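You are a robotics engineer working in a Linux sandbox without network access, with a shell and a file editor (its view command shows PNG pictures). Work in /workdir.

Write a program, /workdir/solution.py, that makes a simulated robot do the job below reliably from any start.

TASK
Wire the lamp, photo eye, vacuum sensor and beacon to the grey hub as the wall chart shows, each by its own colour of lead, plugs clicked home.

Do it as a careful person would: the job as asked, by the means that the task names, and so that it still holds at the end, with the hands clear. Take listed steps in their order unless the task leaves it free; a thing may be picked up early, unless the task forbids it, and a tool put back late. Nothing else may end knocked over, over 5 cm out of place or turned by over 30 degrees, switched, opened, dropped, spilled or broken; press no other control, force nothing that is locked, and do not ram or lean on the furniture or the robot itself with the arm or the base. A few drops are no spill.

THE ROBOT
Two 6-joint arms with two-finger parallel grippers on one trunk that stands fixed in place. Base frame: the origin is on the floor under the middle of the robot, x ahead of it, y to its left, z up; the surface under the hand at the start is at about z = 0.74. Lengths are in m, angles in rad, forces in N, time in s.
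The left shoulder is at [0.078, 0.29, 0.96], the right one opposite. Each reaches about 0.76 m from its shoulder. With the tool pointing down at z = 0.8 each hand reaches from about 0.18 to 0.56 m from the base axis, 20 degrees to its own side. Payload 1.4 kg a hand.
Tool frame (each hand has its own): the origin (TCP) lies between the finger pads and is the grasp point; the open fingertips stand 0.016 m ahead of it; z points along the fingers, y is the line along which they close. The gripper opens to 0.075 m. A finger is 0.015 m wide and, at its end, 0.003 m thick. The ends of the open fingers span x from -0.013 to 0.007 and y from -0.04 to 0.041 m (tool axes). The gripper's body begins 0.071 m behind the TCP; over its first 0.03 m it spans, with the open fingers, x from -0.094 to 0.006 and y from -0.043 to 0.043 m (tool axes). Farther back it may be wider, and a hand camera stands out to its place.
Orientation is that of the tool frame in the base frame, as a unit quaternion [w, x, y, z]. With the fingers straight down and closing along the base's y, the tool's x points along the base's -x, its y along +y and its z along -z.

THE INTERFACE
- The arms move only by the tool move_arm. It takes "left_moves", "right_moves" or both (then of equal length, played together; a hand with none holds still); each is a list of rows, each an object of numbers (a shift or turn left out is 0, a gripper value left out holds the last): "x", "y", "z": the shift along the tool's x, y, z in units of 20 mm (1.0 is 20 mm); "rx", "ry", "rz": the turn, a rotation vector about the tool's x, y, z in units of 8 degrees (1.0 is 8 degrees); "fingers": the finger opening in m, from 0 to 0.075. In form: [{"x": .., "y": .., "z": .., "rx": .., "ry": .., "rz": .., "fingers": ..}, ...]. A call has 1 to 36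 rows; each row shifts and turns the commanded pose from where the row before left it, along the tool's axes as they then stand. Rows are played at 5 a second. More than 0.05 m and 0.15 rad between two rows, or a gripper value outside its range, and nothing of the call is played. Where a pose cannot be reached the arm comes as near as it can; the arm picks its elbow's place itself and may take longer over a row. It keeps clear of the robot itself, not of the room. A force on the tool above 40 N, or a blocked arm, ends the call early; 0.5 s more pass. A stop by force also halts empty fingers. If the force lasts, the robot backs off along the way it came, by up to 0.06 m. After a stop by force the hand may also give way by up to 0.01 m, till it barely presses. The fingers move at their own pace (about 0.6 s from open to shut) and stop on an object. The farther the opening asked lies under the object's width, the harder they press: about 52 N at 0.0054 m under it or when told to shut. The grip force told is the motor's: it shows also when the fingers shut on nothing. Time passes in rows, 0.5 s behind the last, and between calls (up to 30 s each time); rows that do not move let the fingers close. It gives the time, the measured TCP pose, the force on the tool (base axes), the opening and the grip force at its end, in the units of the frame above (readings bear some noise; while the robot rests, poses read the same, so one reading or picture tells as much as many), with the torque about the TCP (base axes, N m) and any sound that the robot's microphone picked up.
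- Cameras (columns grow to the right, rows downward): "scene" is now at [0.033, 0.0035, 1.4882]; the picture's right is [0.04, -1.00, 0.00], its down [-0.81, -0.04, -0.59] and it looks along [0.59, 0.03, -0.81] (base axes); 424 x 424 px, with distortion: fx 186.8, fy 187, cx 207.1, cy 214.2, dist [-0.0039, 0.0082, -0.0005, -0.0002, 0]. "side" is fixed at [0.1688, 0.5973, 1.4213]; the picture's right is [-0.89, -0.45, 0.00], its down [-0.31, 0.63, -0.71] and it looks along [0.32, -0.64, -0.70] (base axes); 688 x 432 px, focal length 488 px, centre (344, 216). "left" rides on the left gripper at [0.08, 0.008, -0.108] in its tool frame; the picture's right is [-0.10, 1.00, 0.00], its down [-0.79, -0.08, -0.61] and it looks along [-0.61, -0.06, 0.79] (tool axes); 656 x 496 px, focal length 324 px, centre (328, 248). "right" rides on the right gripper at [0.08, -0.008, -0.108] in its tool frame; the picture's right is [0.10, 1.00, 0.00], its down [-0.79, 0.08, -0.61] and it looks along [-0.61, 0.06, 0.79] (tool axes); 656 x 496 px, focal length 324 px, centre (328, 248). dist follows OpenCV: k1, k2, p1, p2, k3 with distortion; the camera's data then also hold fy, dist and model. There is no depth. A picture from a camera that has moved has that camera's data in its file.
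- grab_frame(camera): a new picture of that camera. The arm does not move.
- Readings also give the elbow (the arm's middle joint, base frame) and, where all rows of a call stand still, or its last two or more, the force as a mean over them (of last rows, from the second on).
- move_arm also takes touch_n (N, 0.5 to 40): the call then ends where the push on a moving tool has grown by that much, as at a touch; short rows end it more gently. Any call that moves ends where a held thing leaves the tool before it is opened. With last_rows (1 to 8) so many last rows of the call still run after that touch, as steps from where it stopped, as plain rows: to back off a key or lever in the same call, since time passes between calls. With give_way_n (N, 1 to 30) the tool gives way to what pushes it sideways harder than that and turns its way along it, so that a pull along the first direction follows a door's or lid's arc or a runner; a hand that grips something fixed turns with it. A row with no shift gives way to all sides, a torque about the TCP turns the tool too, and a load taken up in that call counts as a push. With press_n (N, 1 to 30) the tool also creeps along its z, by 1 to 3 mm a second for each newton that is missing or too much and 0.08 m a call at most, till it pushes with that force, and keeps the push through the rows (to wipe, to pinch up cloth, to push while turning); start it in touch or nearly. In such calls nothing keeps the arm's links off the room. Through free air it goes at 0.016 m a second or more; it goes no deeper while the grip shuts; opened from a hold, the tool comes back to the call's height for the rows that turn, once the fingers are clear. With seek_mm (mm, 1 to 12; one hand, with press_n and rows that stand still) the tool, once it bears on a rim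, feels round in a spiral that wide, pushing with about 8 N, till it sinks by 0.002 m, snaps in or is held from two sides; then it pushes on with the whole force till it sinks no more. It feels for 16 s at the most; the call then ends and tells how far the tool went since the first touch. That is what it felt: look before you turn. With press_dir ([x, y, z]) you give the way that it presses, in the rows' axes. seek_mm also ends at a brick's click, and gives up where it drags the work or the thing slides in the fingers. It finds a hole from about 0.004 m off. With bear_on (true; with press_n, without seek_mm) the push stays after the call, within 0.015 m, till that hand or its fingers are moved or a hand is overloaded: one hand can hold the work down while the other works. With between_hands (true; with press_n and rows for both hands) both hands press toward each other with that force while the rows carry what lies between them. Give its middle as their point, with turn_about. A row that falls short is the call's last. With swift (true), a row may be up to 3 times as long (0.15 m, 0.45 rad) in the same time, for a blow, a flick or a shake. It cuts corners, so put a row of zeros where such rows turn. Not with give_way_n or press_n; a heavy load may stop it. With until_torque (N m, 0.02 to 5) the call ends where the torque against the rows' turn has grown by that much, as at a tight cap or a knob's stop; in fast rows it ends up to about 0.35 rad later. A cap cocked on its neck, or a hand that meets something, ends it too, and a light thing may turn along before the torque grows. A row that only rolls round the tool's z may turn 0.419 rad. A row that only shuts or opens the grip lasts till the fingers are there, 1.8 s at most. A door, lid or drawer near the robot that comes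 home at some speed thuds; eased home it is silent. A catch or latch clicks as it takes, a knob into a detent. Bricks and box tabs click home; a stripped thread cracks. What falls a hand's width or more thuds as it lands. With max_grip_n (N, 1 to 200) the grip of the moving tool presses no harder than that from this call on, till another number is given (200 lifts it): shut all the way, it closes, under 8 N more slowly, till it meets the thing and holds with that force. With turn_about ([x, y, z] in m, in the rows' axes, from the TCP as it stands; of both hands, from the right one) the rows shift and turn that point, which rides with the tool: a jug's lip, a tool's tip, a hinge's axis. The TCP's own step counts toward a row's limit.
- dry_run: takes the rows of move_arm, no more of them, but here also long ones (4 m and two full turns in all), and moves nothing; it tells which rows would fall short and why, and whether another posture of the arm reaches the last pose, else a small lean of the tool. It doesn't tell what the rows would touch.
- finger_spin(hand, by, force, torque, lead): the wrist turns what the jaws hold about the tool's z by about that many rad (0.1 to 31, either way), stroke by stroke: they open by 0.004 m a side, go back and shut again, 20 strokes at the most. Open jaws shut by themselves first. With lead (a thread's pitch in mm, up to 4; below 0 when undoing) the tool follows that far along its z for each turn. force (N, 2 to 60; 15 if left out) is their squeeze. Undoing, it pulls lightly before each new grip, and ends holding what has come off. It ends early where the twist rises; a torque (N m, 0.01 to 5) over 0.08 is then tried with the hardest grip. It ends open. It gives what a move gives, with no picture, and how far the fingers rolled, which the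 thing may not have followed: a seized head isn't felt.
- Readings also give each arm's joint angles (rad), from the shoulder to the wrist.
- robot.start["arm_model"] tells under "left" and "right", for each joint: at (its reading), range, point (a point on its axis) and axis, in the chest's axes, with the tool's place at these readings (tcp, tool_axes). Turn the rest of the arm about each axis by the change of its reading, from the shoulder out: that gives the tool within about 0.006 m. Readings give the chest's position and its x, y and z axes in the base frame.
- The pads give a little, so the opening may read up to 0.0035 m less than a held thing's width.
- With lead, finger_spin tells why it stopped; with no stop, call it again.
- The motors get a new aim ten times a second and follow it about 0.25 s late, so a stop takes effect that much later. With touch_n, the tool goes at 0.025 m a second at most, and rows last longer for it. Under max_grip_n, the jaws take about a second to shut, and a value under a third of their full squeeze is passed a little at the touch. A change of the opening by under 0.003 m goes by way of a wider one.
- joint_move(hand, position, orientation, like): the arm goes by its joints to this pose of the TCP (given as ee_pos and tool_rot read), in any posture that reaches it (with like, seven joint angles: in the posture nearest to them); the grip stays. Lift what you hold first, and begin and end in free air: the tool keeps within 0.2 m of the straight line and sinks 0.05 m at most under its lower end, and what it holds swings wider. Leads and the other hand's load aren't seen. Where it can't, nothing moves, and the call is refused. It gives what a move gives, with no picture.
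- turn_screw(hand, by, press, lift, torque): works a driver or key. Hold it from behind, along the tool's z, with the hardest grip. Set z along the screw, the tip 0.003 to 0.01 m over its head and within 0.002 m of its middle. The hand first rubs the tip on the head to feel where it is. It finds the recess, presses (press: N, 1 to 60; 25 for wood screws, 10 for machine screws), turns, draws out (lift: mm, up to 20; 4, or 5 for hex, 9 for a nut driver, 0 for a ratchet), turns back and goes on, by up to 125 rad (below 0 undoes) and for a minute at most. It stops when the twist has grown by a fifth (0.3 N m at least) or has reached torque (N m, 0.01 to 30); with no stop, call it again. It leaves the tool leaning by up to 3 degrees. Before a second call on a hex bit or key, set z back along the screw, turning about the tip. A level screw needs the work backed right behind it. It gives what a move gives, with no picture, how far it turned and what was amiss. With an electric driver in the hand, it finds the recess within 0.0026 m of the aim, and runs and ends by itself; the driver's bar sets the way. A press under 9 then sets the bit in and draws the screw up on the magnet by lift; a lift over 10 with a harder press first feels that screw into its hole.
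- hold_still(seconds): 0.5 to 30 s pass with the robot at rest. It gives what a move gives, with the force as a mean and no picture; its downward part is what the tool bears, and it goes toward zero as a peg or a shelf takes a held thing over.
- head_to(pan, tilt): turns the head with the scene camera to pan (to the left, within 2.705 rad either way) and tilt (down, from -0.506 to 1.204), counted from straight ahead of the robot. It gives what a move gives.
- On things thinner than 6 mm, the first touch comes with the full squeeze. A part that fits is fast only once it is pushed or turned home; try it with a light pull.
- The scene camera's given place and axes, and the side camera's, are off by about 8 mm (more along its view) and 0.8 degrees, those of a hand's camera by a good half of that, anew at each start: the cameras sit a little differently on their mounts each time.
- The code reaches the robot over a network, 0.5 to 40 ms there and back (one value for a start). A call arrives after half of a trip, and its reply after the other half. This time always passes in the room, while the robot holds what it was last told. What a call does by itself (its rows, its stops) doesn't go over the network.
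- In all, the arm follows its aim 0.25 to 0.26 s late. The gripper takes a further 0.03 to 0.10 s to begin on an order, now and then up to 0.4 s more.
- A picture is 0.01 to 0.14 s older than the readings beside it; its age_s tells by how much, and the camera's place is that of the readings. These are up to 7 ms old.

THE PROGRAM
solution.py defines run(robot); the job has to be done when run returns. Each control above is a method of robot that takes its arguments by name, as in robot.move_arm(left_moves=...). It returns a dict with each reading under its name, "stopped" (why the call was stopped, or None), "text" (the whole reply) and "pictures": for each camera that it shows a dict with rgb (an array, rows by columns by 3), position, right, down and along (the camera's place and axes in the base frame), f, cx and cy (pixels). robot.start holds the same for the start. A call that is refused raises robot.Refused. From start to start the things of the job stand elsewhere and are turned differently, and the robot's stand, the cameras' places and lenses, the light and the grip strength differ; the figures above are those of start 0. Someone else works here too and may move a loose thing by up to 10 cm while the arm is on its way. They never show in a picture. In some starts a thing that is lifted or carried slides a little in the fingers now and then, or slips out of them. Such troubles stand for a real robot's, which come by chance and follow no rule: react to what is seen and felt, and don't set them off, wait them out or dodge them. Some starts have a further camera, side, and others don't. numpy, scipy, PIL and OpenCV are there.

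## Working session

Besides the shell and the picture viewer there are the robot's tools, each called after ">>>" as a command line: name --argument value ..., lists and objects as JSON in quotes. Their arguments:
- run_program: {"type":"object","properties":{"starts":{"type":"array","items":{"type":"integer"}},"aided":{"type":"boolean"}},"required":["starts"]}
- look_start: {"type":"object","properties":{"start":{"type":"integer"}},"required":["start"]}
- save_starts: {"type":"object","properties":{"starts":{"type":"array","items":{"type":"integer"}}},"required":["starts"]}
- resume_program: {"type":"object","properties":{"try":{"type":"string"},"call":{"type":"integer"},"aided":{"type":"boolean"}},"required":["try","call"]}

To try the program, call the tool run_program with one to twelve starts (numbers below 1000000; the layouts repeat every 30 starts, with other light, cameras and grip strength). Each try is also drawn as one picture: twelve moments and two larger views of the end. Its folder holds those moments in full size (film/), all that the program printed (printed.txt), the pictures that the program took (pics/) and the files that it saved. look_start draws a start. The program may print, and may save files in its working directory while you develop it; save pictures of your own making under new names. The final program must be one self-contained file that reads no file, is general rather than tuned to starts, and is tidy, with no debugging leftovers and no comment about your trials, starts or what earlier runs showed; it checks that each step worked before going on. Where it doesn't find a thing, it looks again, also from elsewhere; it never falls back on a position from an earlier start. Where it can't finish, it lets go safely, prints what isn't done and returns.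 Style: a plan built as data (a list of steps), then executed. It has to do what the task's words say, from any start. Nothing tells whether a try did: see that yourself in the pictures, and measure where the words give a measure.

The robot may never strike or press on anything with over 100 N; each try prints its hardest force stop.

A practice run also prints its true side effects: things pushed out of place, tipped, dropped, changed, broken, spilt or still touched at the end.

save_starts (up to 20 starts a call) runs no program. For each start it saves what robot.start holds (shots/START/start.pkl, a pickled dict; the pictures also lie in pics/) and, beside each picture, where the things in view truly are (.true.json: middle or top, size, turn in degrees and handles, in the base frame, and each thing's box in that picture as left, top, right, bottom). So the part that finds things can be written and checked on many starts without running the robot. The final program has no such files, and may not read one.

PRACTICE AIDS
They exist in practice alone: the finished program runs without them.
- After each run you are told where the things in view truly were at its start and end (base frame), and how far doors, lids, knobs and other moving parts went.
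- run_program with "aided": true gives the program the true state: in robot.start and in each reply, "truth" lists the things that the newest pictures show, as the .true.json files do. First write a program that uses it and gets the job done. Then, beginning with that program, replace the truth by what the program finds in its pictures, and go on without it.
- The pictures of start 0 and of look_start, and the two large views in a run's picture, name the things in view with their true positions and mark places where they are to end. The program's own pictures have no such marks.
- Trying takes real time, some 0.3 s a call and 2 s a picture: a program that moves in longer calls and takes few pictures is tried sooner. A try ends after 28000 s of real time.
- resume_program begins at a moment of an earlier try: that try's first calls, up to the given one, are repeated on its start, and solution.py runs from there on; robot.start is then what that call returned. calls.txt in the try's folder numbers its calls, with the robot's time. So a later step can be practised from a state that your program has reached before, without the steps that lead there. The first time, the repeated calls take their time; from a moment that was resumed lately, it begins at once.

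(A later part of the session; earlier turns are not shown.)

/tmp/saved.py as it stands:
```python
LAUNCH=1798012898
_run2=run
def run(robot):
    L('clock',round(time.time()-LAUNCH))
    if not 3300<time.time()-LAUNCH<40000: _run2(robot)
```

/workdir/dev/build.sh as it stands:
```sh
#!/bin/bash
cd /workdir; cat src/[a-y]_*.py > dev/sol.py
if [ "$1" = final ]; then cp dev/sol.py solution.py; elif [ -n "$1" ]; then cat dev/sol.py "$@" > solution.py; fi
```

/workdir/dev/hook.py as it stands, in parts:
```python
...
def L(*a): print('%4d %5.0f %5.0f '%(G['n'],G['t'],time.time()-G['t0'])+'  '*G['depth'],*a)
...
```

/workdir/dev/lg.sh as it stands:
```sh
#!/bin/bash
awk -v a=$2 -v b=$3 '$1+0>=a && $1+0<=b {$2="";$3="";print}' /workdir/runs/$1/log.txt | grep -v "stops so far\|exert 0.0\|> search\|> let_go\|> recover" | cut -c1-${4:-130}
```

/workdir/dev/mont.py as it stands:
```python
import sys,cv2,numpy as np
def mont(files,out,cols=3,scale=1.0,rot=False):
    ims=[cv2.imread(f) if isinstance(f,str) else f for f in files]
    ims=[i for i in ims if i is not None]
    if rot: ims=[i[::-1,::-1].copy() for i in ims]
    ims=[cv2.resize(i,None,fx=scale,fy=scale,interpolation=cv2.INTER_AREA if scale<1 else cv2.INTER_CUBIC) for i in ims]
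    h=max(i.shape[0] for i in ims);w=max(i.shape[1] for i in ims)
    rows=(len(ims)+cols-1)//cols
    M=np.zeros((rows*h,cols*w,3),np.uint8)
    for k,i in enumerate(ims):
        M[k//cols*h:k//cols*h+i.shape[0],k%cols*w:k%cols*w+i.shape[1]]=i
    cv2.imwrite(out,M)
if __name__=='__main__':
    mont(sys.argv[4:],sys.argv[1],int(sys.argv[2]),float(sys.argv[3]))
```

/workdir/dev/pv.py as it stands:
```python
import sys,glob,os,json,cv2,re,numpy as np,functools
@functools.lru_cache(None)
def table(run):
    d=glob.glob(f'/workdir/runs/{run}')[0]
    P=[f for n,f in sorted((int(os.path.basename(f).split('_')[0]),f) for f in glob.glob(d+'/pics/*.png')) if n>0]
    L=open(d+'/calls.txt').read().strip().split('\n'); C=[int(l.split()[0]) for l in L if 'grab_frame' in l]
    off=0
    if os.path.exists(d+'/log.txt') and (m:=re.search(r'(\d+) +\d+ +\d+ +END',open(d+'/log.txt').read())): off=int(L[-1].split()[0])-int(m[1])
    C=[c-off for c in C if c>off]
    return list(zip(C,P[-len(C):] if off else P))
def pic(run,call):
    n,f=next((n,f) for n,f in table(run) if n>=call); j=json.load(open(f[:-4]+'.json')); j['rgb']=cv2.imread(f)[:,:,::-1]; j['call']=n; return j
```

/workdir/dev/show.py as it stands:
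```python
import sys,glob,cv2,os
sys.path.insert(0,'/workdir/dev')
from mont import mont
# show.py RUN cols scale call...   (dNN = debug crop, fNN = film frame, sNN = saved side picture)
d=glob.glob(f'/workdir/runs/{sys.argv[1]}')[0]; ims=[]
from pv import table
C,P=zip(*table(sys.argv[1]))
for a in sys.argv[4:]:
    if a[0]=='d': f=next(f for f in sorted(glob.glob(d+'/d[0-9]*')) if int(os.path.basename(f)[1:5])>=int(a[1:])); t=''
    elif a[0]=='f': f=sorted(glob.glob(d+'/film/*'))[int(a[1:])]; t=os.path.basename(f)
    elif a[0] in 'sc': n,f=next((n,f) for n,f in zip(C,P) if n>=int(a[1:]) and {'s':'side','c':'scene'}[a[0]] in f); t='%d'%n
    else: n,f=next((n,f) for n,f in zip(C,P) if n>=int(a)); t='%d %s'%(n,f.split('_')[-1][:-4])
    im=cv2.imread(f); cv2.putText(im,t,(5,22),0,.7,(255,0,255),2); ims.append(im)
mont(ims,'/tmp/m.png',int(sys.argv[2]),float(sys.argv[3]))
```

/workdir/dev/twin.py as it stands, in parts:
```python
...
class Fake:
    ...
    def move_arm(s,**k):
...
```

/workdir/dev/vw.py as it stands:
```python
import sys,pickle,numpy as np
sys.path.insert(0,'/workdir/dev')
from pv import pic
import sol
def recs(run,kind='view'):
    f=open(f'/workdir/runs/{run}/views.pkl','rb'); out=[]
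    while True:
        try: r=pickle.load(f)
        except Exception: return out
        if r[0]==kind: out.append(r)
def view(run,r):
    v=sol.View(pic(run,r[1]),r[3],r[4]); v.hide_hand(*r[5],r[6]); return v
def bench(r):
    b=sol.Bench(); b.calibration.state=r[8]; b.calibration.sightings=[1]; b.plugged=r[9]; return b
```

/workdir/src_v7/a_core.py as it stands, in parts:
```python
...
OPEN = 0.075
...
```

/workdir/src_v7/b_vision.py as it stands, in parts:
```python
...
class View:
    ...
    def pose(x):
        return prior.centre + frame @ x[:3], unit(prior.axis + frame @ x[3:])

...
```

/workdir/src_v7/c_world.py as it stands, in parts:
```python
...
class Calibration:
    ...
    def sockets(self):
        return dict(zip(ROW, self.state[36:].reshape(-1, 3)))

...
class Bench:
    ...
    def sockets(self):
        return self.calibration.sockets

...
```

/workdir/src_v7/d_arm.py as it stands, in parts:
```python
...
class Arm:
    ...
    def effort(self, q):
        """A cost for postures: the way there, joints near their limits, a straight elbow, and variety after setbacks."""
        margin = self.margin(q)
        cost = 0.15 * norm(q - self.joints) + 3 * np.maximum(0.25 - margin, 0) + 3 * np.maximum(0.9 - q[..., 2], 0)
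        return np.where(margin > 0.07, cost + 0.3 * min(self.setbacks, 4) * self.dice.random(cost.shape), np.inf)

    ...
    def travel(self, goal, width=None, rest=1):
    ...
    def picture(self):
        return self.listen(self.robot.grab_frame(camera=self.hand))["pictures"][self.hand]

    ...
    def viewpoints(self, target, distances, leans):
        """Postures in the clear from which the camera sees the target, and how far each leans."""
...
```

```bash
cd /workdir; grep -n "connect\|> seat\|held" runs/037_start91/log.txt | awk '{$2="";$3="";$4="";print}' | cut -c1-80 | head -40; dev/lg.sh 037_start91 520 800 150 | grep -v "draw" | head -60
```

```text
11:    > connect red X2 lamp
21:    held right a 113.2 s 14.7 off 1.6 w 13.0
25:    held right a 113.2 s 14.7 off 1.6 w 13.0
29:    > seat left lamp .
32:    held left a -8.1 s -5.1 off 0.9 w 12.7
35:    held left a -7.8 s -4.7 off 0.9 w 12.7
49:    held left a -70.5 s -6.7 off -0.1 w 13.0
61:    held right a 111.4 s 18.2 off 1.1 w 13.0
65:    held right a 111.4 s 18.7 off 0.6 w 13.0
69:    > seat left X2 .
72:    held left a -8.9 s -3.0 off 0.9 w 13.0
75:    held left a -8.8 s -3.0 off 0.9 w 13.0
85:    > connect yellow X1 eye
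96:    held left a 110.9 s 18.0 off 0.8 w 13.3
100:    held left a 110.9 s 18.0 off 0.9 w 13.3
103:    > seat right X1 .
106:    held right a -8.2 s -2.0 off -0.0 w 13.0
109:    held right a -7.3 s 1.6 off 6.2 w 13.0
120:    held right a -8.6 s -2.7 off 0.1 w 13.0
133:    held right a -7.5 s -1.5 off -0.1 w 13.0
147:    held right a -88.3 s 13.8 off -1.7 w 13.0
150:    held right a -88.4 s 13.8 off -1.8 w 13.0
155:    > seat left eye .
157:    held left a -0.0 s -6.3 off -1.8 w 13.0
159:    held left a 0.5 s -6.0 off -1.8 w 13.0
165:    > connect blue X4 vacuum
176:    held left a 112.9 s 15.2 off -0.6 w 13.0
180:    held left a 112.9 s 15.2 off -0.6 w 13.0
185:    > seat right vacuum .
188:    held right a -9.9 s -6.4 off 1.0 w 12.7
191:    held right a -9.6 s -6.4 off 1.1 w 12.7
209:    held left a 112.4 s 15.2 off 1.8 w 13.0
213:    held left a 112.4 s 15.2 off 1.8 w 13.0
216:    > seat right X4 .
218:    held right a -10.3 s -7.0 off 0.6 w 13.0
220:    held right a -9.9 s -6.4 off 0.5 w 13.0
226:    > connect green X3 beacon
237:    held right a 112.5 s 16.2 off 1.5 w 13.0
241:    held right a 112.5 s 16.2 off 1.5 w 12.7
245:    > seat left X3 .
521   seen g [ 0.271 -0.153 0.747] yaw -85
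523   fit share 1.00 moved [12.6 13.1 2.9]
523   grasp right cost 4.6 s -6.0 open 27 a 90 roll 0 [ 0.283 -0.14 0.749]
526   fit share 1.00 moved [-0.2 -0.9 0.9]
530   grip right w 13.0 F [-0.1 0.3 0.6] at [ 0.283 -0.135 0.76 ] z [-0. -0. -1.]
532   fit share 0.81 moved [0. 0.6 0.5]
532   fit share 0.25 moved [ 0.1 -0.1 -0.3] SLID
532   held right a 92.2 s -5.3 off -0.9 w 13.0
532   > put_down right {'beacon': 5}
537   > pick green {'beacon': 5}
539   seen g [ 0.321 -0.112 0.748] yaw -78
542   fit share 1.00 moved [ 1.9 -2.6 0.3]
542   grasp left cost 4.4 s 17.5 open 27 a -90 roll 24 [ 0.323 -0.114 0.748]
545   fit share 1.00 moved [-1.2 0.5 -2.3]
553   grip left w 13.0 F [-0.7 0.8 1.7] at [ 0.322 -0.132 0.759] z [ 0.4 0.09 -0.91]
555   fit share 1.00 moved [ 0.6 0.8 -1.7]
555   held left a -87.6 s 18.2 off -5.0 w 13.0
555   > pass_over left [0.605 0.629 1.505 0.673 0.802 0.905] -0.002 -0.140 [0.089 0.966 0.243]
557   fit share 1.00 moved [-1. -1.5 -1.1]
557   held left a -88.3 s 18.4 off -5.0 w 13.0
561   fit share 0.85 moved [-2.9 -3.2 0. ]
564   grip right w 13.0 F [-0.8 -0.9 0.4] at [ 0.31 -0.083 0.916] z [ 0.89 0.05 -0.45]
567   > seat right beacon .
571   fit share 0.75 moved [1.1 1.6 0.2]
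571   fit share 0.75 moved [ 0.1 -0.1 -0.4] SLID
571   held right a -9.0 s -2.2 off 2.5 w 13.0
573   fit share 0.75 moved [1.1 1.4 0.7]
573   fit share 0.75 moved [-0.4 -0.6 -0.2] SLID
573   held right a -8.4 s -1.6 off 2.4 w 13.0
577   exert -11.0 F [ 0.7 -0.4 7.6] pin [-0.6 1.3 4.2] tilt 0.4
578   TEXT ['heard: snap']
578   exert -20.0 F [1.3 0.2 9.3] pin [-1.2 1.3 -0.3] tilt 0.6
582   > tidy
583   anchor right lag 4.1 moved [-0.3 -0.3 -0.3]
597   on robot ('yellow', array([186., 48., 870.])) ('yellow', array([186., 48., 870.]))
597   > swing_away yellow [0.186 0.048 0.87 ]
601   grip right w 0.6 F [-0.9 0.1 1.6] at [0.184 0.047 0.85 ] z [-0.21 -0.01 -0.98]
625   on robot ('yellow', array([186., 140., 868.])) ('yellow', array([186., 40., 865.]))
625   > swing_away yellow [0.186 0.04 0.865]
629   grip right w 1.5 F [-0.7 -0.1 0.9] at [0.186 0.039 0.85 ] z [-0.2 -0. -0.98]
655   on robot ('yellow', array([186., 134., 865.])) ('yellow', array([186., 134., 865.]))
655   > swing_away yellow [0.186 0.134 0.865]
662   grip left w 0.0 F [-1.7 0.8 0.4] at [0.191 0.136 0.847] z [ 0.02 0.01 -1. ]
706   on robot ('yellow', array([186., 142., 835.])) ('yellow', array([186., 24., 870.]))
706   > swing_away yellow [0.186 0.024 0.87 ]
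710   grip right w 1.5 F [-0. 0.8 1.3] at [0.185 0.026 0.851] z [-0.2 0.01 -0.98]
737   on robot ('yellow', array([186., 138., 838.])) ('yellow', array([186., 14., 870.]))
737   > swing_away yellow [0.186 0.138 0.837]
744   grip left w 0.0 F [-0.4 2.3 4.4] at [0.186 0.146 0.836] z [ 0. 0.04 -1. ]
763   on robot ('yellow', array([186., 138., 825.])) ('yellow', array([186., 23., 875.]))
763   > swing_away yellow [0.186 0.023 0.875]
767   grip right w 0.9 F [-0.2 1.1 1.4] at [0.187 0.026 0.85 ] z [-0.19 0.01 -0.98]
792   on robot ('yellow', array([186., 136., 825.])) ('yellow', array([186., 136., 825.]))
792   > inspect
800   END [] {'lamp': 'red', 'X2': 'red', 'X1': 'yellow', 'eye': 'yellow', 'vacuum': 'blue', 'X4': 'blue', 'X3': 'green', 'beacon': 'green'}
800   cal [ 1.2 0.4 0.7 2.6 3.1 -1.2] [0.06 0.02 0.8 1.34 1.06] [0.4 0.1 0.5] [ 0.17 -0.3 0.01] hub [ 0.205 -0.028 0.7733] [5, 5, 6, 5, 3, 5, 6, 4, 4,
800   cal [-0.2 -0.4 0.1 4.4 -0.6 2.7] [ 0.07 0.02 0.92 1.15 -0.04] [-0.1 0.1 0.6] [-0.17 -0.3 0.02] hub [ 0.205 -0.028 0.7733] [5, 5, 6, 5, 3, 5, 6, 
800   [[ 0.6 0.5 0.1 0.1 -0.1 -0.1 -0.3 -0.8]
```

```bash
cd /workdir; dev/lg.sh 037_start91 597 706 150 | grep  "draw\|swing"; cd dev; python3 show.py 037_start91 3 .66 591 593 619 621 700 702 f11 f10 786
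```

```text
597   > swing_away yellow [0.186 0.048 0.87 ]
609   draw [ 1.8 9.3 11.9] right 7 of 13 at [0.206 0.024 0.851] x [-0.11 -0.99 0.07] F [-1.2 -3.5 -4.4]
625   > swing_away yellow [0.186 0.04 0.865]
639   draw [ 2.4 8.1 11.6] right 9 of 13 at [0.215 0.028 0.848] x [ 0.48 -0.88 -0.06] F [ 0.2 -0.5 -2.9]
655   > swing_away yellow [0.186 0.134 0.865]
672   draw [-1.3 0.4 0.1] left 10 of 10 at [0.226 0.144 0.858] x [-0.27 -0.96 -0. ] F [ 1. -1.9 -0.4]
689   draw [ 0.6 -1.9 -0.6] left 16 of 16 at [0.332 0.077 0.821] x [-0.27 -0.96 -0. ] F [-2.3 1.9 -0.4]
706   > swing_away yellow [0.186 0.024 0.87 ]
```

View /tmp/m.png

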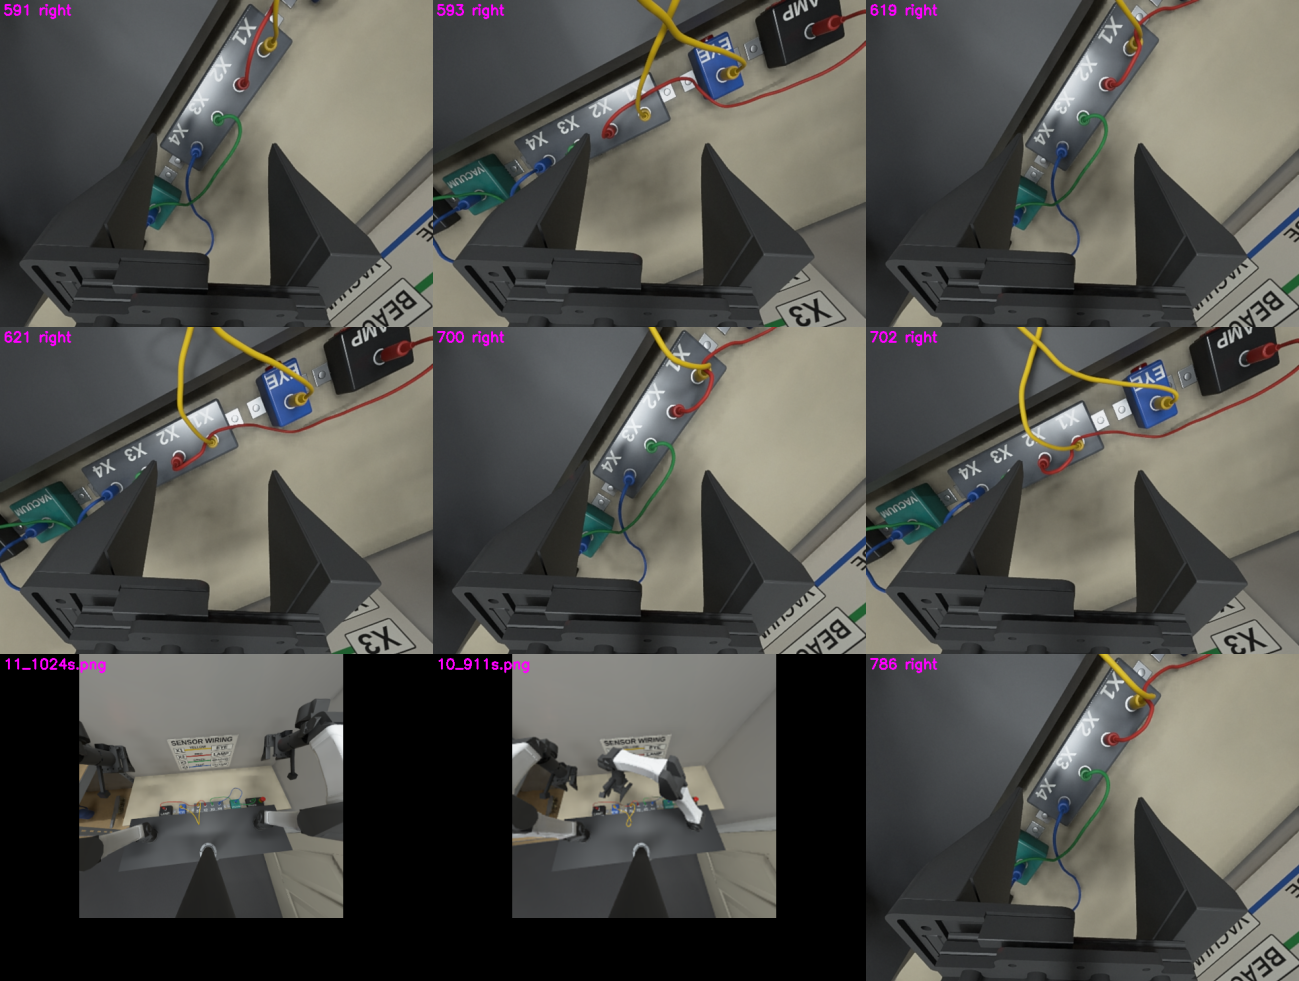

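```bash
cd /workdir; ls dev | tr '\n' ' '; echo; grep -l "finger_spin" runs/*/calls.txt; grep -il "twist\|spin" dev/*.py src_v*/* | tr '\n' ' '; ls runs | tr '\n' ' '; ls *.md *.txt 2>/dev/null
```

```text
ba.py ba0.pkl ba1.pkl ba13.pkl base.py batch.sh bl.py build.sh c1.py cams0.pkl ch.py cr.py e.py ed.py em.py em2.py exp.py f1.py fing.pkl fing.py g1.py geo.py h1.py hk.py hook.py kin.py lay.py lg.sh lib.py ls.py lv.py mkres.py mont.py names.py o.py o2.py obs.py obs0.pkl obs1.pkl obs13.pkl ov.py pb.py prof.py pv.py resume.py rod.py rod1.py rod2.py rod3.py rod4.py rod5.py rp.py rs.py s1.py s2.py s3.py s4.py s5.py se.py se2.py se3.py se4.py se5.py show.py sm.py smoke.py sol.py sp.py st.py sy.py t1.py t2.py t3.py t4.py t5.py tru.py tw1.py twin.py vis.py vw.py w1.py w2.py wb.py wr.py zoom.py 
dev/sol.py src_v1/d_arm.py src_v2/d_arm.py src_v3/d_arm.py src_v4/d_arm.py src_v5/d_arm.py src_v6/d_arm.py src_v6/e_job.py src_v7/d_arm.py src_v7/e_job.py 003_start0 004_start0 004_start1 004_start13 005_start0 006_start0 007_start0 008_start0 009_start0 010_start0 011_start0 012_start0 013_start0 013_start1 013_start10 013_start13 014_start0 015_start1 016_start0 017_start34 018_start47 018_start58 019_start47 020_start47 021_start47 022_start47 023_start47 024_start47 025_start47 026_start47 027_start47 028_start47 029_start47 030_start61 030_start70 031_start61 032_start59 033_start59 034_start41 035_start902 035_start908 035_start909 035_start914 035_start916 035_start919 035_start923 035_start927 036_start32 036_start33 036_start37 036_start45 036_start49 036_start51 036_start53 036_start56 036_start64 036_start71 036_start77 036_start91 037_start32 037_start33 037_start37 037_start45 037_start49 037_start51 037_start53 037_start56 037_start64 037_start71 037_start77 037_start91 
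```

```bash
cd /workdir; cat dev/exp.py | cut -c1-200 | head -50; for r in 019 020 021 022 023 024 025 026 027 028 029; do echo "$r: $(tail -n 4 runs/${r}_start47/solution.py | cut -c1-230 | tr '\n' ' ' | cut -c1-300)"; done; for r in 031_start61 033_start59; do tail -n 3 runs/$r/solution.py | cut -c1-200; done
```

```text
def axes(h,q):
    p,R,(S,E,F,W,_)=fk(h,q); J=np.zeros((6,6))
    for j in range(6):
        p2,R2,_=fk(h,q+1e-6*np.eye(6)[j]); J[:,j]=np.r_[p2-p,lg(R2@R.T)]/1e-6
    G=p+R@[-0.035,0,-0.10]; pts=[((S+E)/2,1.0,1),(E,0.4,1),((E+F)/2,0.7,2),(F,0.3,2),(W,0.4,3),(G,0.9,5)]
    org=[S,S,E,F,W,W]; tau=np.array([sum(np.cross(c-org[j],-9.81*m*UP)@J[3:,j] for c,m,k in pts if k>=j) for j in range(6)])
    return J,tau
PAR={'left':([-0.9,0,.1,.4,-2,-3.3],[0,.05,-.05,.72,.22,-.29],[.7,0,-1.4]),'right':([-.7,-.9,.7,.7,-1.6,.6],[0,.11,-.13,.67,.87,.86],[-.1,.3,-.2])}
def truepose(h,p,R):
    q=ik(h,p,R); o,g,t=PAR[h]; p,R,_=fk(h,q+np.radians(o+g*axes(h,q)[1])); return p+R@t/1000,R
def readq(h,p,R):
    o,g,t=PAR[h]; q=ik(h,p-R@t/1000,R); return q-np.radians(o+g*axes(h,q)[1])
def pickR(u,a):
    a=np.radians(a); z=u*np.cos(a)-UP*abs(np.sin(a)); x=(u-z*np.cos(a))/np.sin(a); return np.stack([x,np.cross(z,x),z],1)
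def insR(phi,a):
    phi=np.radians(phi);b=np.array([np.cos(phi),np.sin(phi),0]);a=np.radians(a); z=-UP*np.cos(a)-b*abs(np.sin(a)); x=(-UP-z*np.cos(a))/np.sin(a); return np.stack([x,np.cross(z,x),z],1)
import sys
sys.stdout=open('log.txt','w',buffering=1)
def lin(h,k,p,R,**kw): return h.go(k,*fk(k,readq(k,p,R))[:2],**kw)
def settle(h,k,p,R,n=3):
    pr,Rr,_=fk(k,readq(k,p,R))
    for i in range(n):
        pm,Rm=h.pose(k)
        if np.linalg.norm(pm-pr)<0.0006: break
        h.go(k,h.cmd[k][0]+0.8*(pr-pm),rv(0.8*lg(Rr@Rm.T))@h.cmd[k][1],still=1)
def tr(r,col='red'): 
    T=[t for t in r['truth'] if t['name']==col+' plug']; print([{k:v for k,v in t.items() if k not in('name','size','box')} for t in T]); return T
def brief(h,k,tag,col='red'):
    r=h.last; p,R=truepose(k,*h.pose(k)); print(tag,'t',r['time'],'tcp',p,'F',r[k+'_force'],r.get(k+'_mean force'),'w',r[k+'_width'],'|',r['stopped'],'|',[l for l in r['text'].split('\n') if not l.sta
    T=[t for t in h.r.grab_frame(camera=k)['truth'] if t['name']==col+' plug']; print('   ',[(t['centre'],t['tilt']) for t in T])
PAD = np.array([-0.0005, 0.0, 0.0105])
def gax(axis, closing, angle):
    angle=np.radians(angle); third = np.cross(closing, axis)
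    z = axis * np.cos(angle) - third * np.sin(angle)
    return np.stack([np.cross(closing, z), closing + 0 * z, z], -1)
def hov(place,yaw,dip,tilt,psi,aA,aB,sA=.014,sB=-.004):
    yaw,dip,tilt,psi=np.radians([yaw,dip,tilt,psi]); e=np.array([np.cos(yaw),np.sin(yaw),0]); u=e*np.cos(dip)-UP*np.sin(dip); y=np.cross(UP,e)
    roll=lambda t:y*np.cos(t)+np.cross(u,y)*np.sin(t)
    RB=gax(u,roll(tilt),aB); RA=gax(u,roll(tilt-psi),aA)
    return u,place+sA*u-RA@PAD,RA,place+sB*u-RB@PAD,RB
019:     job=restore(robot); PLAN(job)  SAVED={'state': [0.0012012076833976322, -0.0015354183066314717, 0.0038869199878675664, 0.01711458676036449, 0.04209573342045744, 0.042276861928536705, 0.0, 0.0008460024071967727, 0.00024255926162818704, 0.014659642055010424, 0.019 def PLAN(job): job.execute([('tidy
020:     job=restore(robot); PLAN(job)  SAVED={'state': [0.0012012076833976322, -0.0015354183066314717, 0.0038869199878675664, 0.01711458676036449, 0.04209573342045744, 0.042276861928536705, 0.0, 0.0008460024071967727, 0.00024255926162818704, 0.014659642055010424, 0.019 def PLAN(job): job.execute([('tidy
021:     job=restore(robot); PLAN(job)  SAVED={'state': [0.0012012076833976322, -0.0015354183066314717, 0.0038869199878675664, 0.01711458676036449, 0.04209573342045744, 0.042276861928536705, 0.0, 0.0008460024071967727, 0.00024255926162818704, 0.014659642055010424, 0.019 def PLAN(job): job.execute([('tidy
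022:     job=restore(robot); PLAN(job)  SAVED={'state': [0.0012012076833976322, -0.0015354183066314717, 0.0038869199878675664, 0.01711458676036449, 0.04209573342045744, 0.042276861928536705, 0.0, 0.0008460024071967727, 0.00024255926162818704, 0.014659642055010424, 0.019 def PLAN(job): job.execute([('tidy
023:     job=restore(robot); PLAN(job)  SAVED={'state': [0.0012012076833976322, -0.0015354183066314717, 0.0038869199878675664, 0.01711458676036449, 0.04209573342045744, 0.042276861928536705, 0.0, 0.0008460024071967727, 0.00024255926162818704, 0.014659642055010424, 0.019 def PLAN(job): [job.look_down_on(n
024:  SAVED={'state': [0.0012012076833976322, -0.0015354183066314717, 0.0038869199878675664, 0.01711458676036449, 0.04209573342045744, 0.042276861928536705, 0.0, 0.0008460024071967727, 0.00024255926162818704, 0.014659642055010424, 0.019 def PLAN(job): job.execute([('tidy',),('stand_clear',)]) MOST_RAISIN
025:  SAVED={'state': [0.0012012076833976322, -0.0015354183066314717, 0.0038869199878675664, 0.01711458676036449, 0.04209573342045744, 0.042276861928536705, 0.0, 0.0008460024071967727, 0.00024255926162818704, 0.014659642055010424, 0.019 def PLAN(job): job.execute([('tidy',),('stand_clear',)]) MOST_SWINGS
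026:  SAVED={'state': [0.0012012076833976322, -0.0015354183066314717, 0.0038869199878675664, 0.01711458676036449, 0.04209573342045744, 0.042276861928536705, 0.0, 0.0008460024071967727, 0.00024255926162818704, 0.014659642055010424, 0.019 def PLAN(job): job.execute([('tidy',),('stand_clear',)]) MOST_SWINGS
027:  SAVED={'state': [0.0012012076833976322, -0.0015354183066314717, 0.0038869199878675664, 0.01711458676036449, 0.04209573342045744, 0.042276861928536705, 0.0, 0.0008460024071967727, 0.00024255926162818704, 0.014659642055010424, 0.019 def PLAN(job): job.execute([('tidy',),('stand_clear',)]) MOST_DRAWS=
028:  SAVED={'state': [0.0012012076833976322, -0.0015354183066314717, 0.0038869199878675664, 0.01711458676036449, 0.04209573342045744, 0.042276861928536705, 0.0, 0.0008460024071967727, 0.00024255926162818704, 0.014659642055010424, 0.019 def PLAN(job): job.execute([('tidy',),('stand_clear',)]) MOST_SWINGS
029:     job=restore(robot); PLAN(job)  SAVED={'state': [0.0012012076833976322, -0.0015354183066314717, 0.0038869199878675664, 0.01711458676036449, 0.04209573342045744, 0.042276861928536705, 0.0, 0.0008460024071967727, 0.00024255926162818704, 0.014659642055010424, 0.019 def PLAN(job): job.doubted=['vacuu
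SAVED={'state': [0.024036226144356666, 0.009795460242338749, 0.012848054702113783, 0.04204685057904015, 0.05613469181661544, -0.017725314957089983, 0.0, 0.0006892065854466853, 0.000883726981916429, 0.
def PLAN(job): G['side']=1; job.execute([s for c in ('red','yellow','blue','green') for s in (('connect',c,*job.bench.chart[c]),('secure',False))]); job.loops_on_robot(); job.stand_clear()
SIDEPICS=True
            for s in (1,-1): show('wig',rb.move_arm(left_moves=[{k:s},{k:s},{k:-s},{k:-s},{k:0}]))
        show('joint',rb.joint_move(hand='left',position=p.tolist(),orientation=[w,x,y,z]))
    except rb.Refused as e: L('refused',e)
```

```bash
cd /workdir; dev/lg.sh 037_start91 215 330 120 | grep "snap\|seat\|exert\|pick\|connect"; cat dev/mkres.py dev/resume.py
```

```text
220   > seat right X1 .
234   exert -11.0 F [ 0.6 1. 10. ] pin [ 0.7 -0.4 9.6] tilt 0.4
235   exert -20.0 F [ 0.8 1. 18.4] pin [ 0.4 -1. 8.2] tilt 0.4
239   exert -11.0 F [0.3 0.4 9.4] pin [ 1.1 -1.3 9.7] tilt 1.1
240   exert -20.0 F [ 1.8 2.6 18.5] pin [ 0.1 -1.2 8.2] tilt 1.2
249   exert -11.0 F [-0.7 -0.8 9.4] pin [-2.3 -0.9 5.2] tilt 0.2
250   exert -20.0 F [ 1. 0.8 17.9] pin [-3.1 -0.6 3.7] tilt 0.3
251   exert -27.0 F [ 1.5 2.4 24.6] pin [-4.4 -2.7 1.8] tilt 0.8
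255   exert -11.0 F [ 0.3 0.8 10.1] pin [-2.5 -0.8 4.9] tilt 0.5
256   exert -20.0 F [ 1.4 1.8 18.7] pin [-2.8 -0.9 3.6] tilt 0.4
257   exert -27.0 F [ 1.3 2.3 24.6] pin [-4.3 -2.9 1.6] tilt 0.6
268   exert -11.0 F [0.5 1.4 7.9] pin [0.6 0.3 2.2] tilt 0.3
269   TEXT ['heard: snap']
269   exert -20.0 F [ 0.8 0.6 16.5] pin [-0.7 0.5 -4.1] tilt 0.6
273   > pick yellow {'eye': 5}
306   > seat left eye .
316   exert -11.0 F [ 0.6 -0.4 8.8] pin [-1. 0.3 4. ] tilt 0.3
317   TEXT ['heard: snap']
317   exert -20.0 F [ 0.3 0. 15.5] pin [-3.1 0.9 -1.1] tilt 0.3
321   > connect blue X4 vacuum
321   > pick blue {'vacuum': 0, 'X4': 5}
from vw import *
run,call=sys.argv[1],int(sys.argv[2]); R=[r for r in recs(run) if r[1]<=call]; M={}
for r in R:
    c=bench(r).calibration; car=r[5][1]@sol.turn(c.state[c.PART[r[2]]][15:]); M[r[2]]=((car.T@(r[3]-r[5][0])).tolist(),(car.T@r[4]).tolist())
open('/tmp/saved.py','w').write('\nSAVED=%r\n'%dict(state=R[-1][8].tolist(),mounts=M,plugged=R[-1][9])+'def PLAN(job): '+sys.argv[3]+'\n')


# ======== dev resume
def restore(robot):
    job=Wiring(robot); c=job.bench.calibration
    c.state=np.array(SAVED['state']); c.prior=c.state.copy(); c.spread=np.eye(len(c.state))*1e-7; c.prior_weight=np.linalg.inv(c.spread)
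    c.mounts={h:(np.array(a),np.array(b)) for h,(a,b) in SAVED['mounts'].items()}
    q=inverse('left',np.array([.3,.1,.95]),FINGERS_DOWN); c.sightings=[('left',q,324,[4,5],c.predict('left',q,324)[0][4:6])]
    Arm.sighting_count=lambda s:10
    job.bench.plugged=dict(SAVED['plugged']); job.bench.chart={'red':('X2','lamp'),'yellow':('X1','eye'),'green':('X3','beacon'),'blue':('X4','vacuum')}
    return job
def _run(robot):
    job=restore(robot); PLAN(job)
```

```bash
cd /workdir/dev; python3 mkres.py 037_start91 318 "test(job)"; cat >> /tmp/saved.py <<'EOT'
def test(job):
    a,b=job.arms; rb=a.robot
    def show(tag,r):
        a.reply=b.reply=r; L(tag,'T',r['left_wrist_torque'],'F',a.force,'w %.4f'%a.width,'yaw %.1f'%np.degrees(np.arctan2(a.pose[1][1,0],a.pose[1][0,0])),r['stopped'])
    q,_=b.viewpoints(job.bench.sockets['eye']+[0,-.04,.06],[.25,.3],[.8,1.1])
    b.travel(q[np.argmin(b.effort(q))],OPEN); b.picture()
    for k in range(4):
        show('turn',rb.move_arm(left_moves=[{'rz':1},{'rz':1},{'rz':0},{'rz':0}],until_torque=1.0))
    b.picture(); a.picture()
    show('open',rb.move_arm(left_moves=[{'fingers':.03},{'rz':0},{'rz':0}])); b.picture(); a.picture()
    show('back',rb.move_arm(left_moves=[{'rz':-1}]*8+[{'rz':0}]))
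    for k in range(2):
        show('spin',rb.finger_spin(hand='left',by=1.2,force=40,torque=0.3)); b.picture(); a.picture()
    show('up',rb.move_arm(left_moves=[{'fingers':.03},{'z':0}]+[{'z':-.6}]*9+[{'z':0}]*3)); b.picture(); a.picture()
EOT
cd ..; dev/build.sh dev/hook.py dev/resume.py /tmp/saved.py
```

```text
(no output)
```

>>> resume_program --try "037_start91" --call 318

```text
start 91: the program ran to its end; ended at 447 s after 3 calls; force stops 0; side effects: yellow lead a is still touched; yellow lead is still touched; picture: runs/038_start91/film.png
truly, at the start (base frame, m): yellow lead middle [0.299, -0.244, 0.742]; yellow plug middle [0.337, -0.114, 0.747], turned -24.0 degrees; yellow plug middle [0.295, -0.109, 0.747], turned -109.0 degrees; red lead middle [0.343, 0.211, 0.742]; red plug middle [0.333, 0.076, 0.747], turned 134.0 degrees; red plug middle [0.292, 0.086, 0.747], turned 16.0 degrees; green lead middle [0.42, 0.247, 0.742]; green plug middle [0.43, 0.113, 0.747], turned 168.0 degrees; green plug middle [0.389, 0.116, 0.747], turned 17.0 degrees; blue lead middle [0.452, -0.166, 0.742]; blue plug middle [0.427, -0.033, 0.747], turned 7.0 degrees; blue plug middle [0.387, -0.047, 0.747], turned -149.0 degrees
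truly, at the end (base frame, m): yellow lead middle [0.194, 0.088, 0.91]; yellow plug middle [0.225, 0.155, 0.796], turned -29.0 degrees; yellow plug middle [0.225, 0.045, 0.788], turned 41.0 degrees; red lead middle [0.232, 0.138, 0.825]; red plug middle [0.225, -0.005, 0.788], turned 86.0 degrees; red plug middle [0.225, 0.27, 0.797], turned -81.0 degrees; green lead middle [0.42, 0.247, 0.742]; green plug middle [0.43, 0.113, 0.747], turned 168.0 degrees; green plug middle [0.391, 0.116, 0.747], turned 26.0 degrees; blue lead middle [0.452, -0.166, 0.742]; blue plug middle [0.427, -0.033, 0.747], turned 1.0 degrees; blue plug middle [0.387, -0.047, 0.747], turned -139.0 degrees
```

```bash
cd /workdir; ls runs | tail -1; dev/lg.sh $(ls runs | tail -1) 0 100 250 | head -30
```

```text
038_start91
Traceback   call last):
File   1975, in run
try:  
~~~~^^^^^^^^^^^^  
File   1998, in _run
job=restore(robot);  
~~~~^^^^^  
File   2001, in PLAN
def  
~~~~^^^^^  
File   2009, in test
show('turn',rb.move_arm(left_moves=[{'rz':1},{'rz':1},{'rz':0},{'rz':0}],until_torque=1.0))  
~~~~~~~~~~~^^^^^^^^^^^^^^^^^^^^^^^^^^^^^^^^^^^^^^^^^^^^^^^^^^^^^^^^^^^^^^^^^^^  
File   1969, in f
if   k: print(G['n'],SIDE[a.hand],*r[a.hand+'_joint angles'],*inverse(a.hand,*endaim(a,k[a.hand+'_moves'])).round(4),*r.get(a.hand+'_mean force',r[a.hand+'_force']),*r[a.hand+'_wrist_torque'],r[a.hand+'_width'],file=WR)
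~~~~~~^^^^^^^^^^^^^^^^^^^^^^  
File   1950, in endaim
for   rows: p=p+R@np.array([r[c] for c in 'xyz'])*.02; R=R@turn(np.array([r['r'+c] for c in 'xyz'])*np.radians(8))
~^^^  
KeyError:  
3   END [('yellow', 'eye'), ('green', 'X3'), ('green', 'beacon'), ('blue', 'X4'), ('blue', 'vacuum')] {'lamp': 'red', 'X2': 'red', 'X1': 'yellow'}
3   cal [ 1.2 0.4 0.7 2.5 3.2 -1.2] [0.06 0.05 0.77 1.3 0.92] [0. 0.1 0.5] [ 0.16 -0.24 0.01] hub [ 0.2048 -0.0278 0.7728] [1]
3   cal [-0.1 -0.2 0.1 4.1 -0.5 2.7] [0.05 0.07 0.67 1.07 0.18] [-0.1 0.3 0.3] [-0.15 -0.19 0.02] hub [ 0.2048 -0.0278 0.7728] [1]
3   [[ 0.8 0.5 0.1 0. -0. -0.1 -0.1 -0.4]
[   74.9 25. -25. -74.9 -189.8 -308. ]
[   -0.4 -0.1 0.1 0.4 4.9 -1.1]]
```

```bash
cd /workdir; sed -i "s/r\[c\] for c/r.get(c,0) for c/; s/r\['r'+c\]/r.get('r'+c,0)/" dev/hook.py; dev/build.sh dev/hook.py dev/resume.py /tmp/saved.py
```

```text
(no output)
```

>>> resume_program --try "037_start91" --call 318 --aided true

```text
start 91: the program ran to its end; ended at 479 s after 21 calls; force stops 0; side effects: none; picture: runs/039_start91/film.png
truly, at the start (base frame, m): yellow lead middle [0.299, -0.244, 0.742]; yellow plug middle [0.337, -0.114, 0.747], turned -24.0 degrees; yellow plug middle [0.295, -0.109, 0.747], turned -109.0 degrees; red lead middle [0.343, 0.211, 0.742]; red plug middle [0.333, 0.076, 0.747], turned 134.0 degrees; red plug middle [0.292, 0.086, 0.747], turned 16.0 degrees; green lead middle [0.42, 0.247, 0.742]; green plug middle [0.43, 0.113, 0.747], turned 168.0 degrees; green plug middle [0.389, 0.116, 0.747], turned 17.0 degrees; blue lead middle [0.452, -0.166, 0.742]; blue plug middle [0.427, -0.033, 0.747], turned 7.0 degrees; blue plug middle [0.387, -0.047, 0.747], turned -149.0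 degrees
truly, at the end (base frame, m): yellow lead middle [0.277, 0.078, 0.869]; yellow plug middle [0.225, 0.155, 0.798], turned 152.0 degrees; yellow plug middle [0.225, 0.045, 0.788], turned 41.0 degrees; red lead middle [0.232, 0.138, 0.825]; red plug middle [0.225, -0.005, 0.788], turned 86.0 degrees; red plug middle [0.225, 0.27, 0.797], turned -81.0 degrees; green lead middle [0.42, 0.247, 0.742]; green plug middle [0.43, 0.113, 0.747], turned 168.0 degrees; green plug middle [0.391, 0.116, 0.747], turned 26.0 degrees; blue lead middle [0.452, -0.166, 0.742]; blue plug middle [0.427, -0.033, 0.747], turned 1.0 degrees; blue plug middle [0.387, -0.047, 0.747], turned -139.0 degrees
```

```bash
cd /workdir; ls runs | tail -1; dev/lg.sh $(ls runs | tail -1) 0 100 250 | head -16; cd dev; python3 show.py 039_start91 3 .66 2 7 10 14 17 20 8 15 18
```

```text
039_start91
3   turn T [-0.05, 0.03, 0.03] F [-1.66 0.42 0.38] w 0.0130 yaw -125.6 None
4   turn T [0.0, -0.01, 0.07] F [-1.25 -0.15 -0.17] w 0.0130 yaw -141.5 None
5   turn T [-0.07, -0.04, 0.05] F [-1.14 0.35 0.04] w 0.0130 yaw -157.2 None
6   turn T [-0.06, -0.01, 0.07] F [-1.48 0.65 0.16] w 0.0130 yaw -173.2 None
9   open T [0.0, 0.01, 0.02] F [-0.91 0.78 -0.43] w 0.0298 yaw -173.7 None
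12   back T [0.04, 0.02, -0.04] F [ 1.6 -1.4 -0.4] w 0.0298 yaw -110.7 None
13   TEXT ['fingers rolled: 1.204', 'strokes: 2']
13   spin T [-0.06, -0.03, 0.04] F [-1.29 0.65 -0.95] w 0.0220 yaw -178.3 None
16   TEXT ['fingers rolled: 1.204', 'strokes: 2']
16   spin T [-0.03, 0.01, 0.02] F [-0.74 0.54 -0.91] w 0.0220 yaw 172.3 None
19   up T [-0.02, -0.02, 0.03] F [-0.19 -0.26 -1.09] w 0.0301 yaw 171.9 None
21   END [('yellow', 'eye'), ('green', 'X3'), ('green', 'beacon'), ('blue', 'X4'), ('blue', 'vacuum')] {'lamp': 'red', 'X2': 'red', 'X1': 'yellow'}
21   cal [ 1.2 0.4 0.7 2.5 3.2 -1.2] [0.06 0.05 0.77 1.3 0.92] [0. 0.1 0.5] [ 0.16 -0.24 0.01] hub [ 0.2048 -0.0278 0.7728] [1]
21   cal [-0.1 -0.2 0.1 4.1 -0.5 2.7] [0.05 0.07 0.67 1.07 0.18] [-0.1 0.3 0.3] [-0.15 -0.19 0.02] hub [ 0.2048 -0.0278 0.7728] [1]
21   [[ 0.8 0.5 0.1 0. -0. -0.1 -0.1 -0.4]
[   74.9 25. -25. -74.9 -189.8 -308. ]
```

View /tmp/m.png

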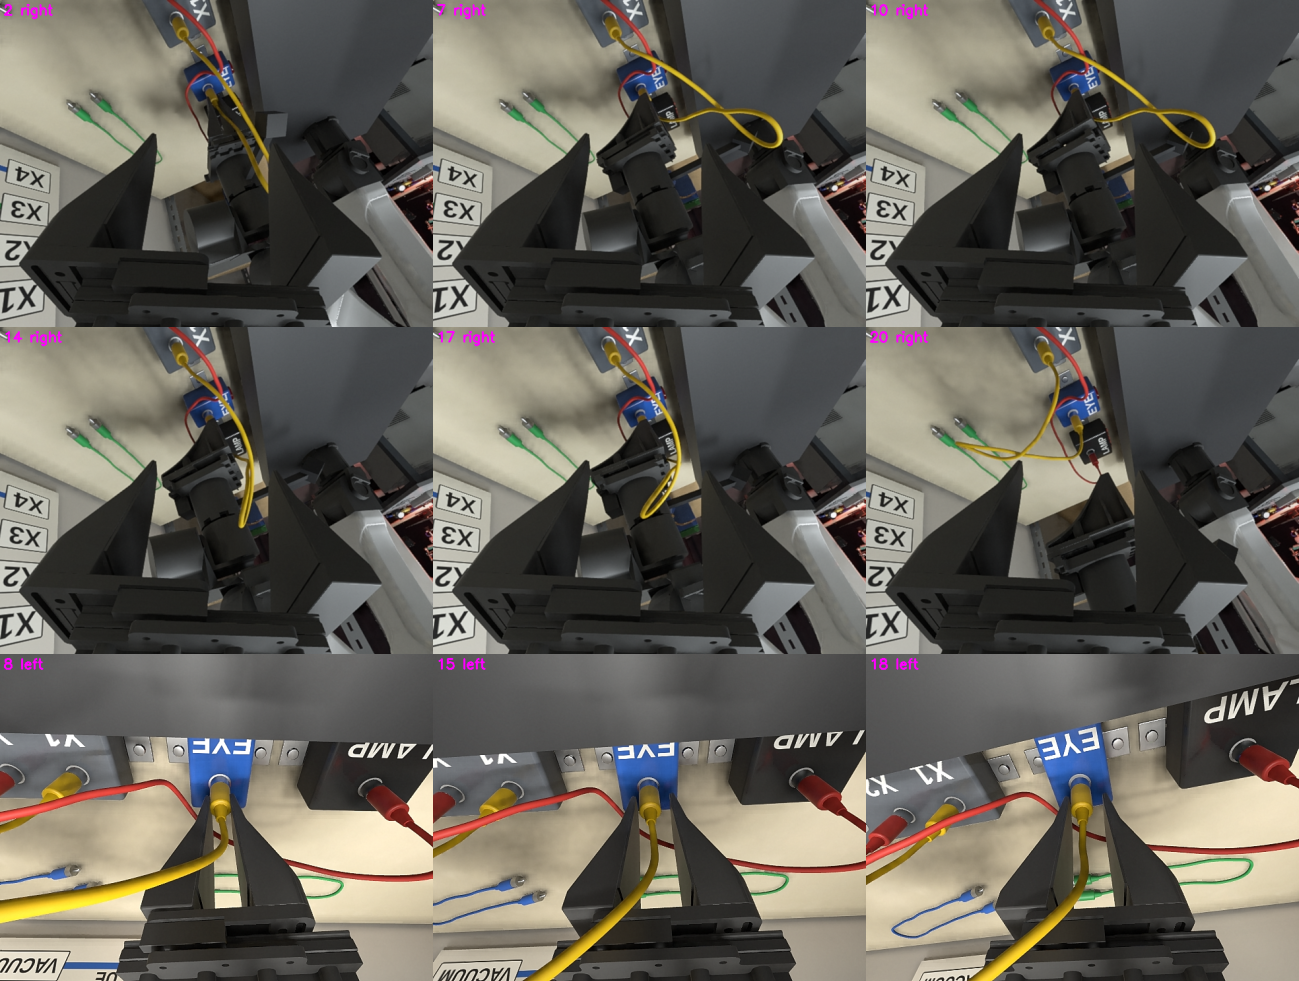

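```bash
cd /workdir/dev; grep -n "^def \|^class \|    def " rod.py; sed -n '/^def world/,$p' rod.py | cut -c1-220; nproc
```

```text
5:def skew(v):
7:class Rod:
9:    def __init__(s,centre,axis,side,f=0.010,k=0.008,straight=False,pw=0.25,L=0.41,y=9,tw=1,mu=.6,N=20,stub=0,hp=3):
18:    def P(s): return s.p0+np.r_[[[0,0,0]],np.cumsum(s.R[:,:,2]*s.len[:,None],0)]
19:    def plug(s,e):
23:    def step(s,sdf):
48:def world(b,tool=None):
49:    def sdf(x):
58:def carry(rod,e,b,poses):
def world(b,tool=None):
    def sdf(x):
        g=[box_distance(x,[b.hub[0]-EDGE_BEFORE,-1,.6],[1,1,TABLE]),b.housing_distance(x),box_distance(x,[-.3,-.445,.79],[.158,.445,.85]),b.tower_distance(x),b.hub[0]+WALL_BEHIND-x[...,0]]
        if tool is not None:
            l=(x-tool[0])@tool[1]; g.append(box_distance(l,[-.084,-.033,-.2],[-.004,.033,-.081])-.01)
            X,Y,Z=l[...,0],abs(l[...,1])-.0069,l[...,2]-.016
            h=np.stack([-Y,Y-.004+.25*Z,X-.007,Z,-.75*(X+.0055)+.66*Z,-.09-Z])+.002
            g.append(np.sqrt((np.maximum(h,0)**2).sum(0))+np.minimum(h.max(0),0)-.002)
        return np.minimum.reduce(g)
    return sdf
def carry(rod,e,b,poses):
    """poses: list of tool poses, interpolated"""
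    c,R=rod.plug(e); p0,R0=poses[0]; lc,lR=R0.T@(c-p0),R0.T@R
    for (pa,Ra),(pb,Rb) in zip(poses,poses[1:]):
        v=rotvec(Rb@Ra.T)
        for t in np.linspace(0,1,int(max(norm(pb-pa)/.004,norm(v)/.05))+2)[1:]:
            p,R=pa+t*(pb-pa),turn(t*v)@Ra; rod.fix[e]=(p+R@lc,R@lR); rod.step(world(b,(p,R)))
2
```

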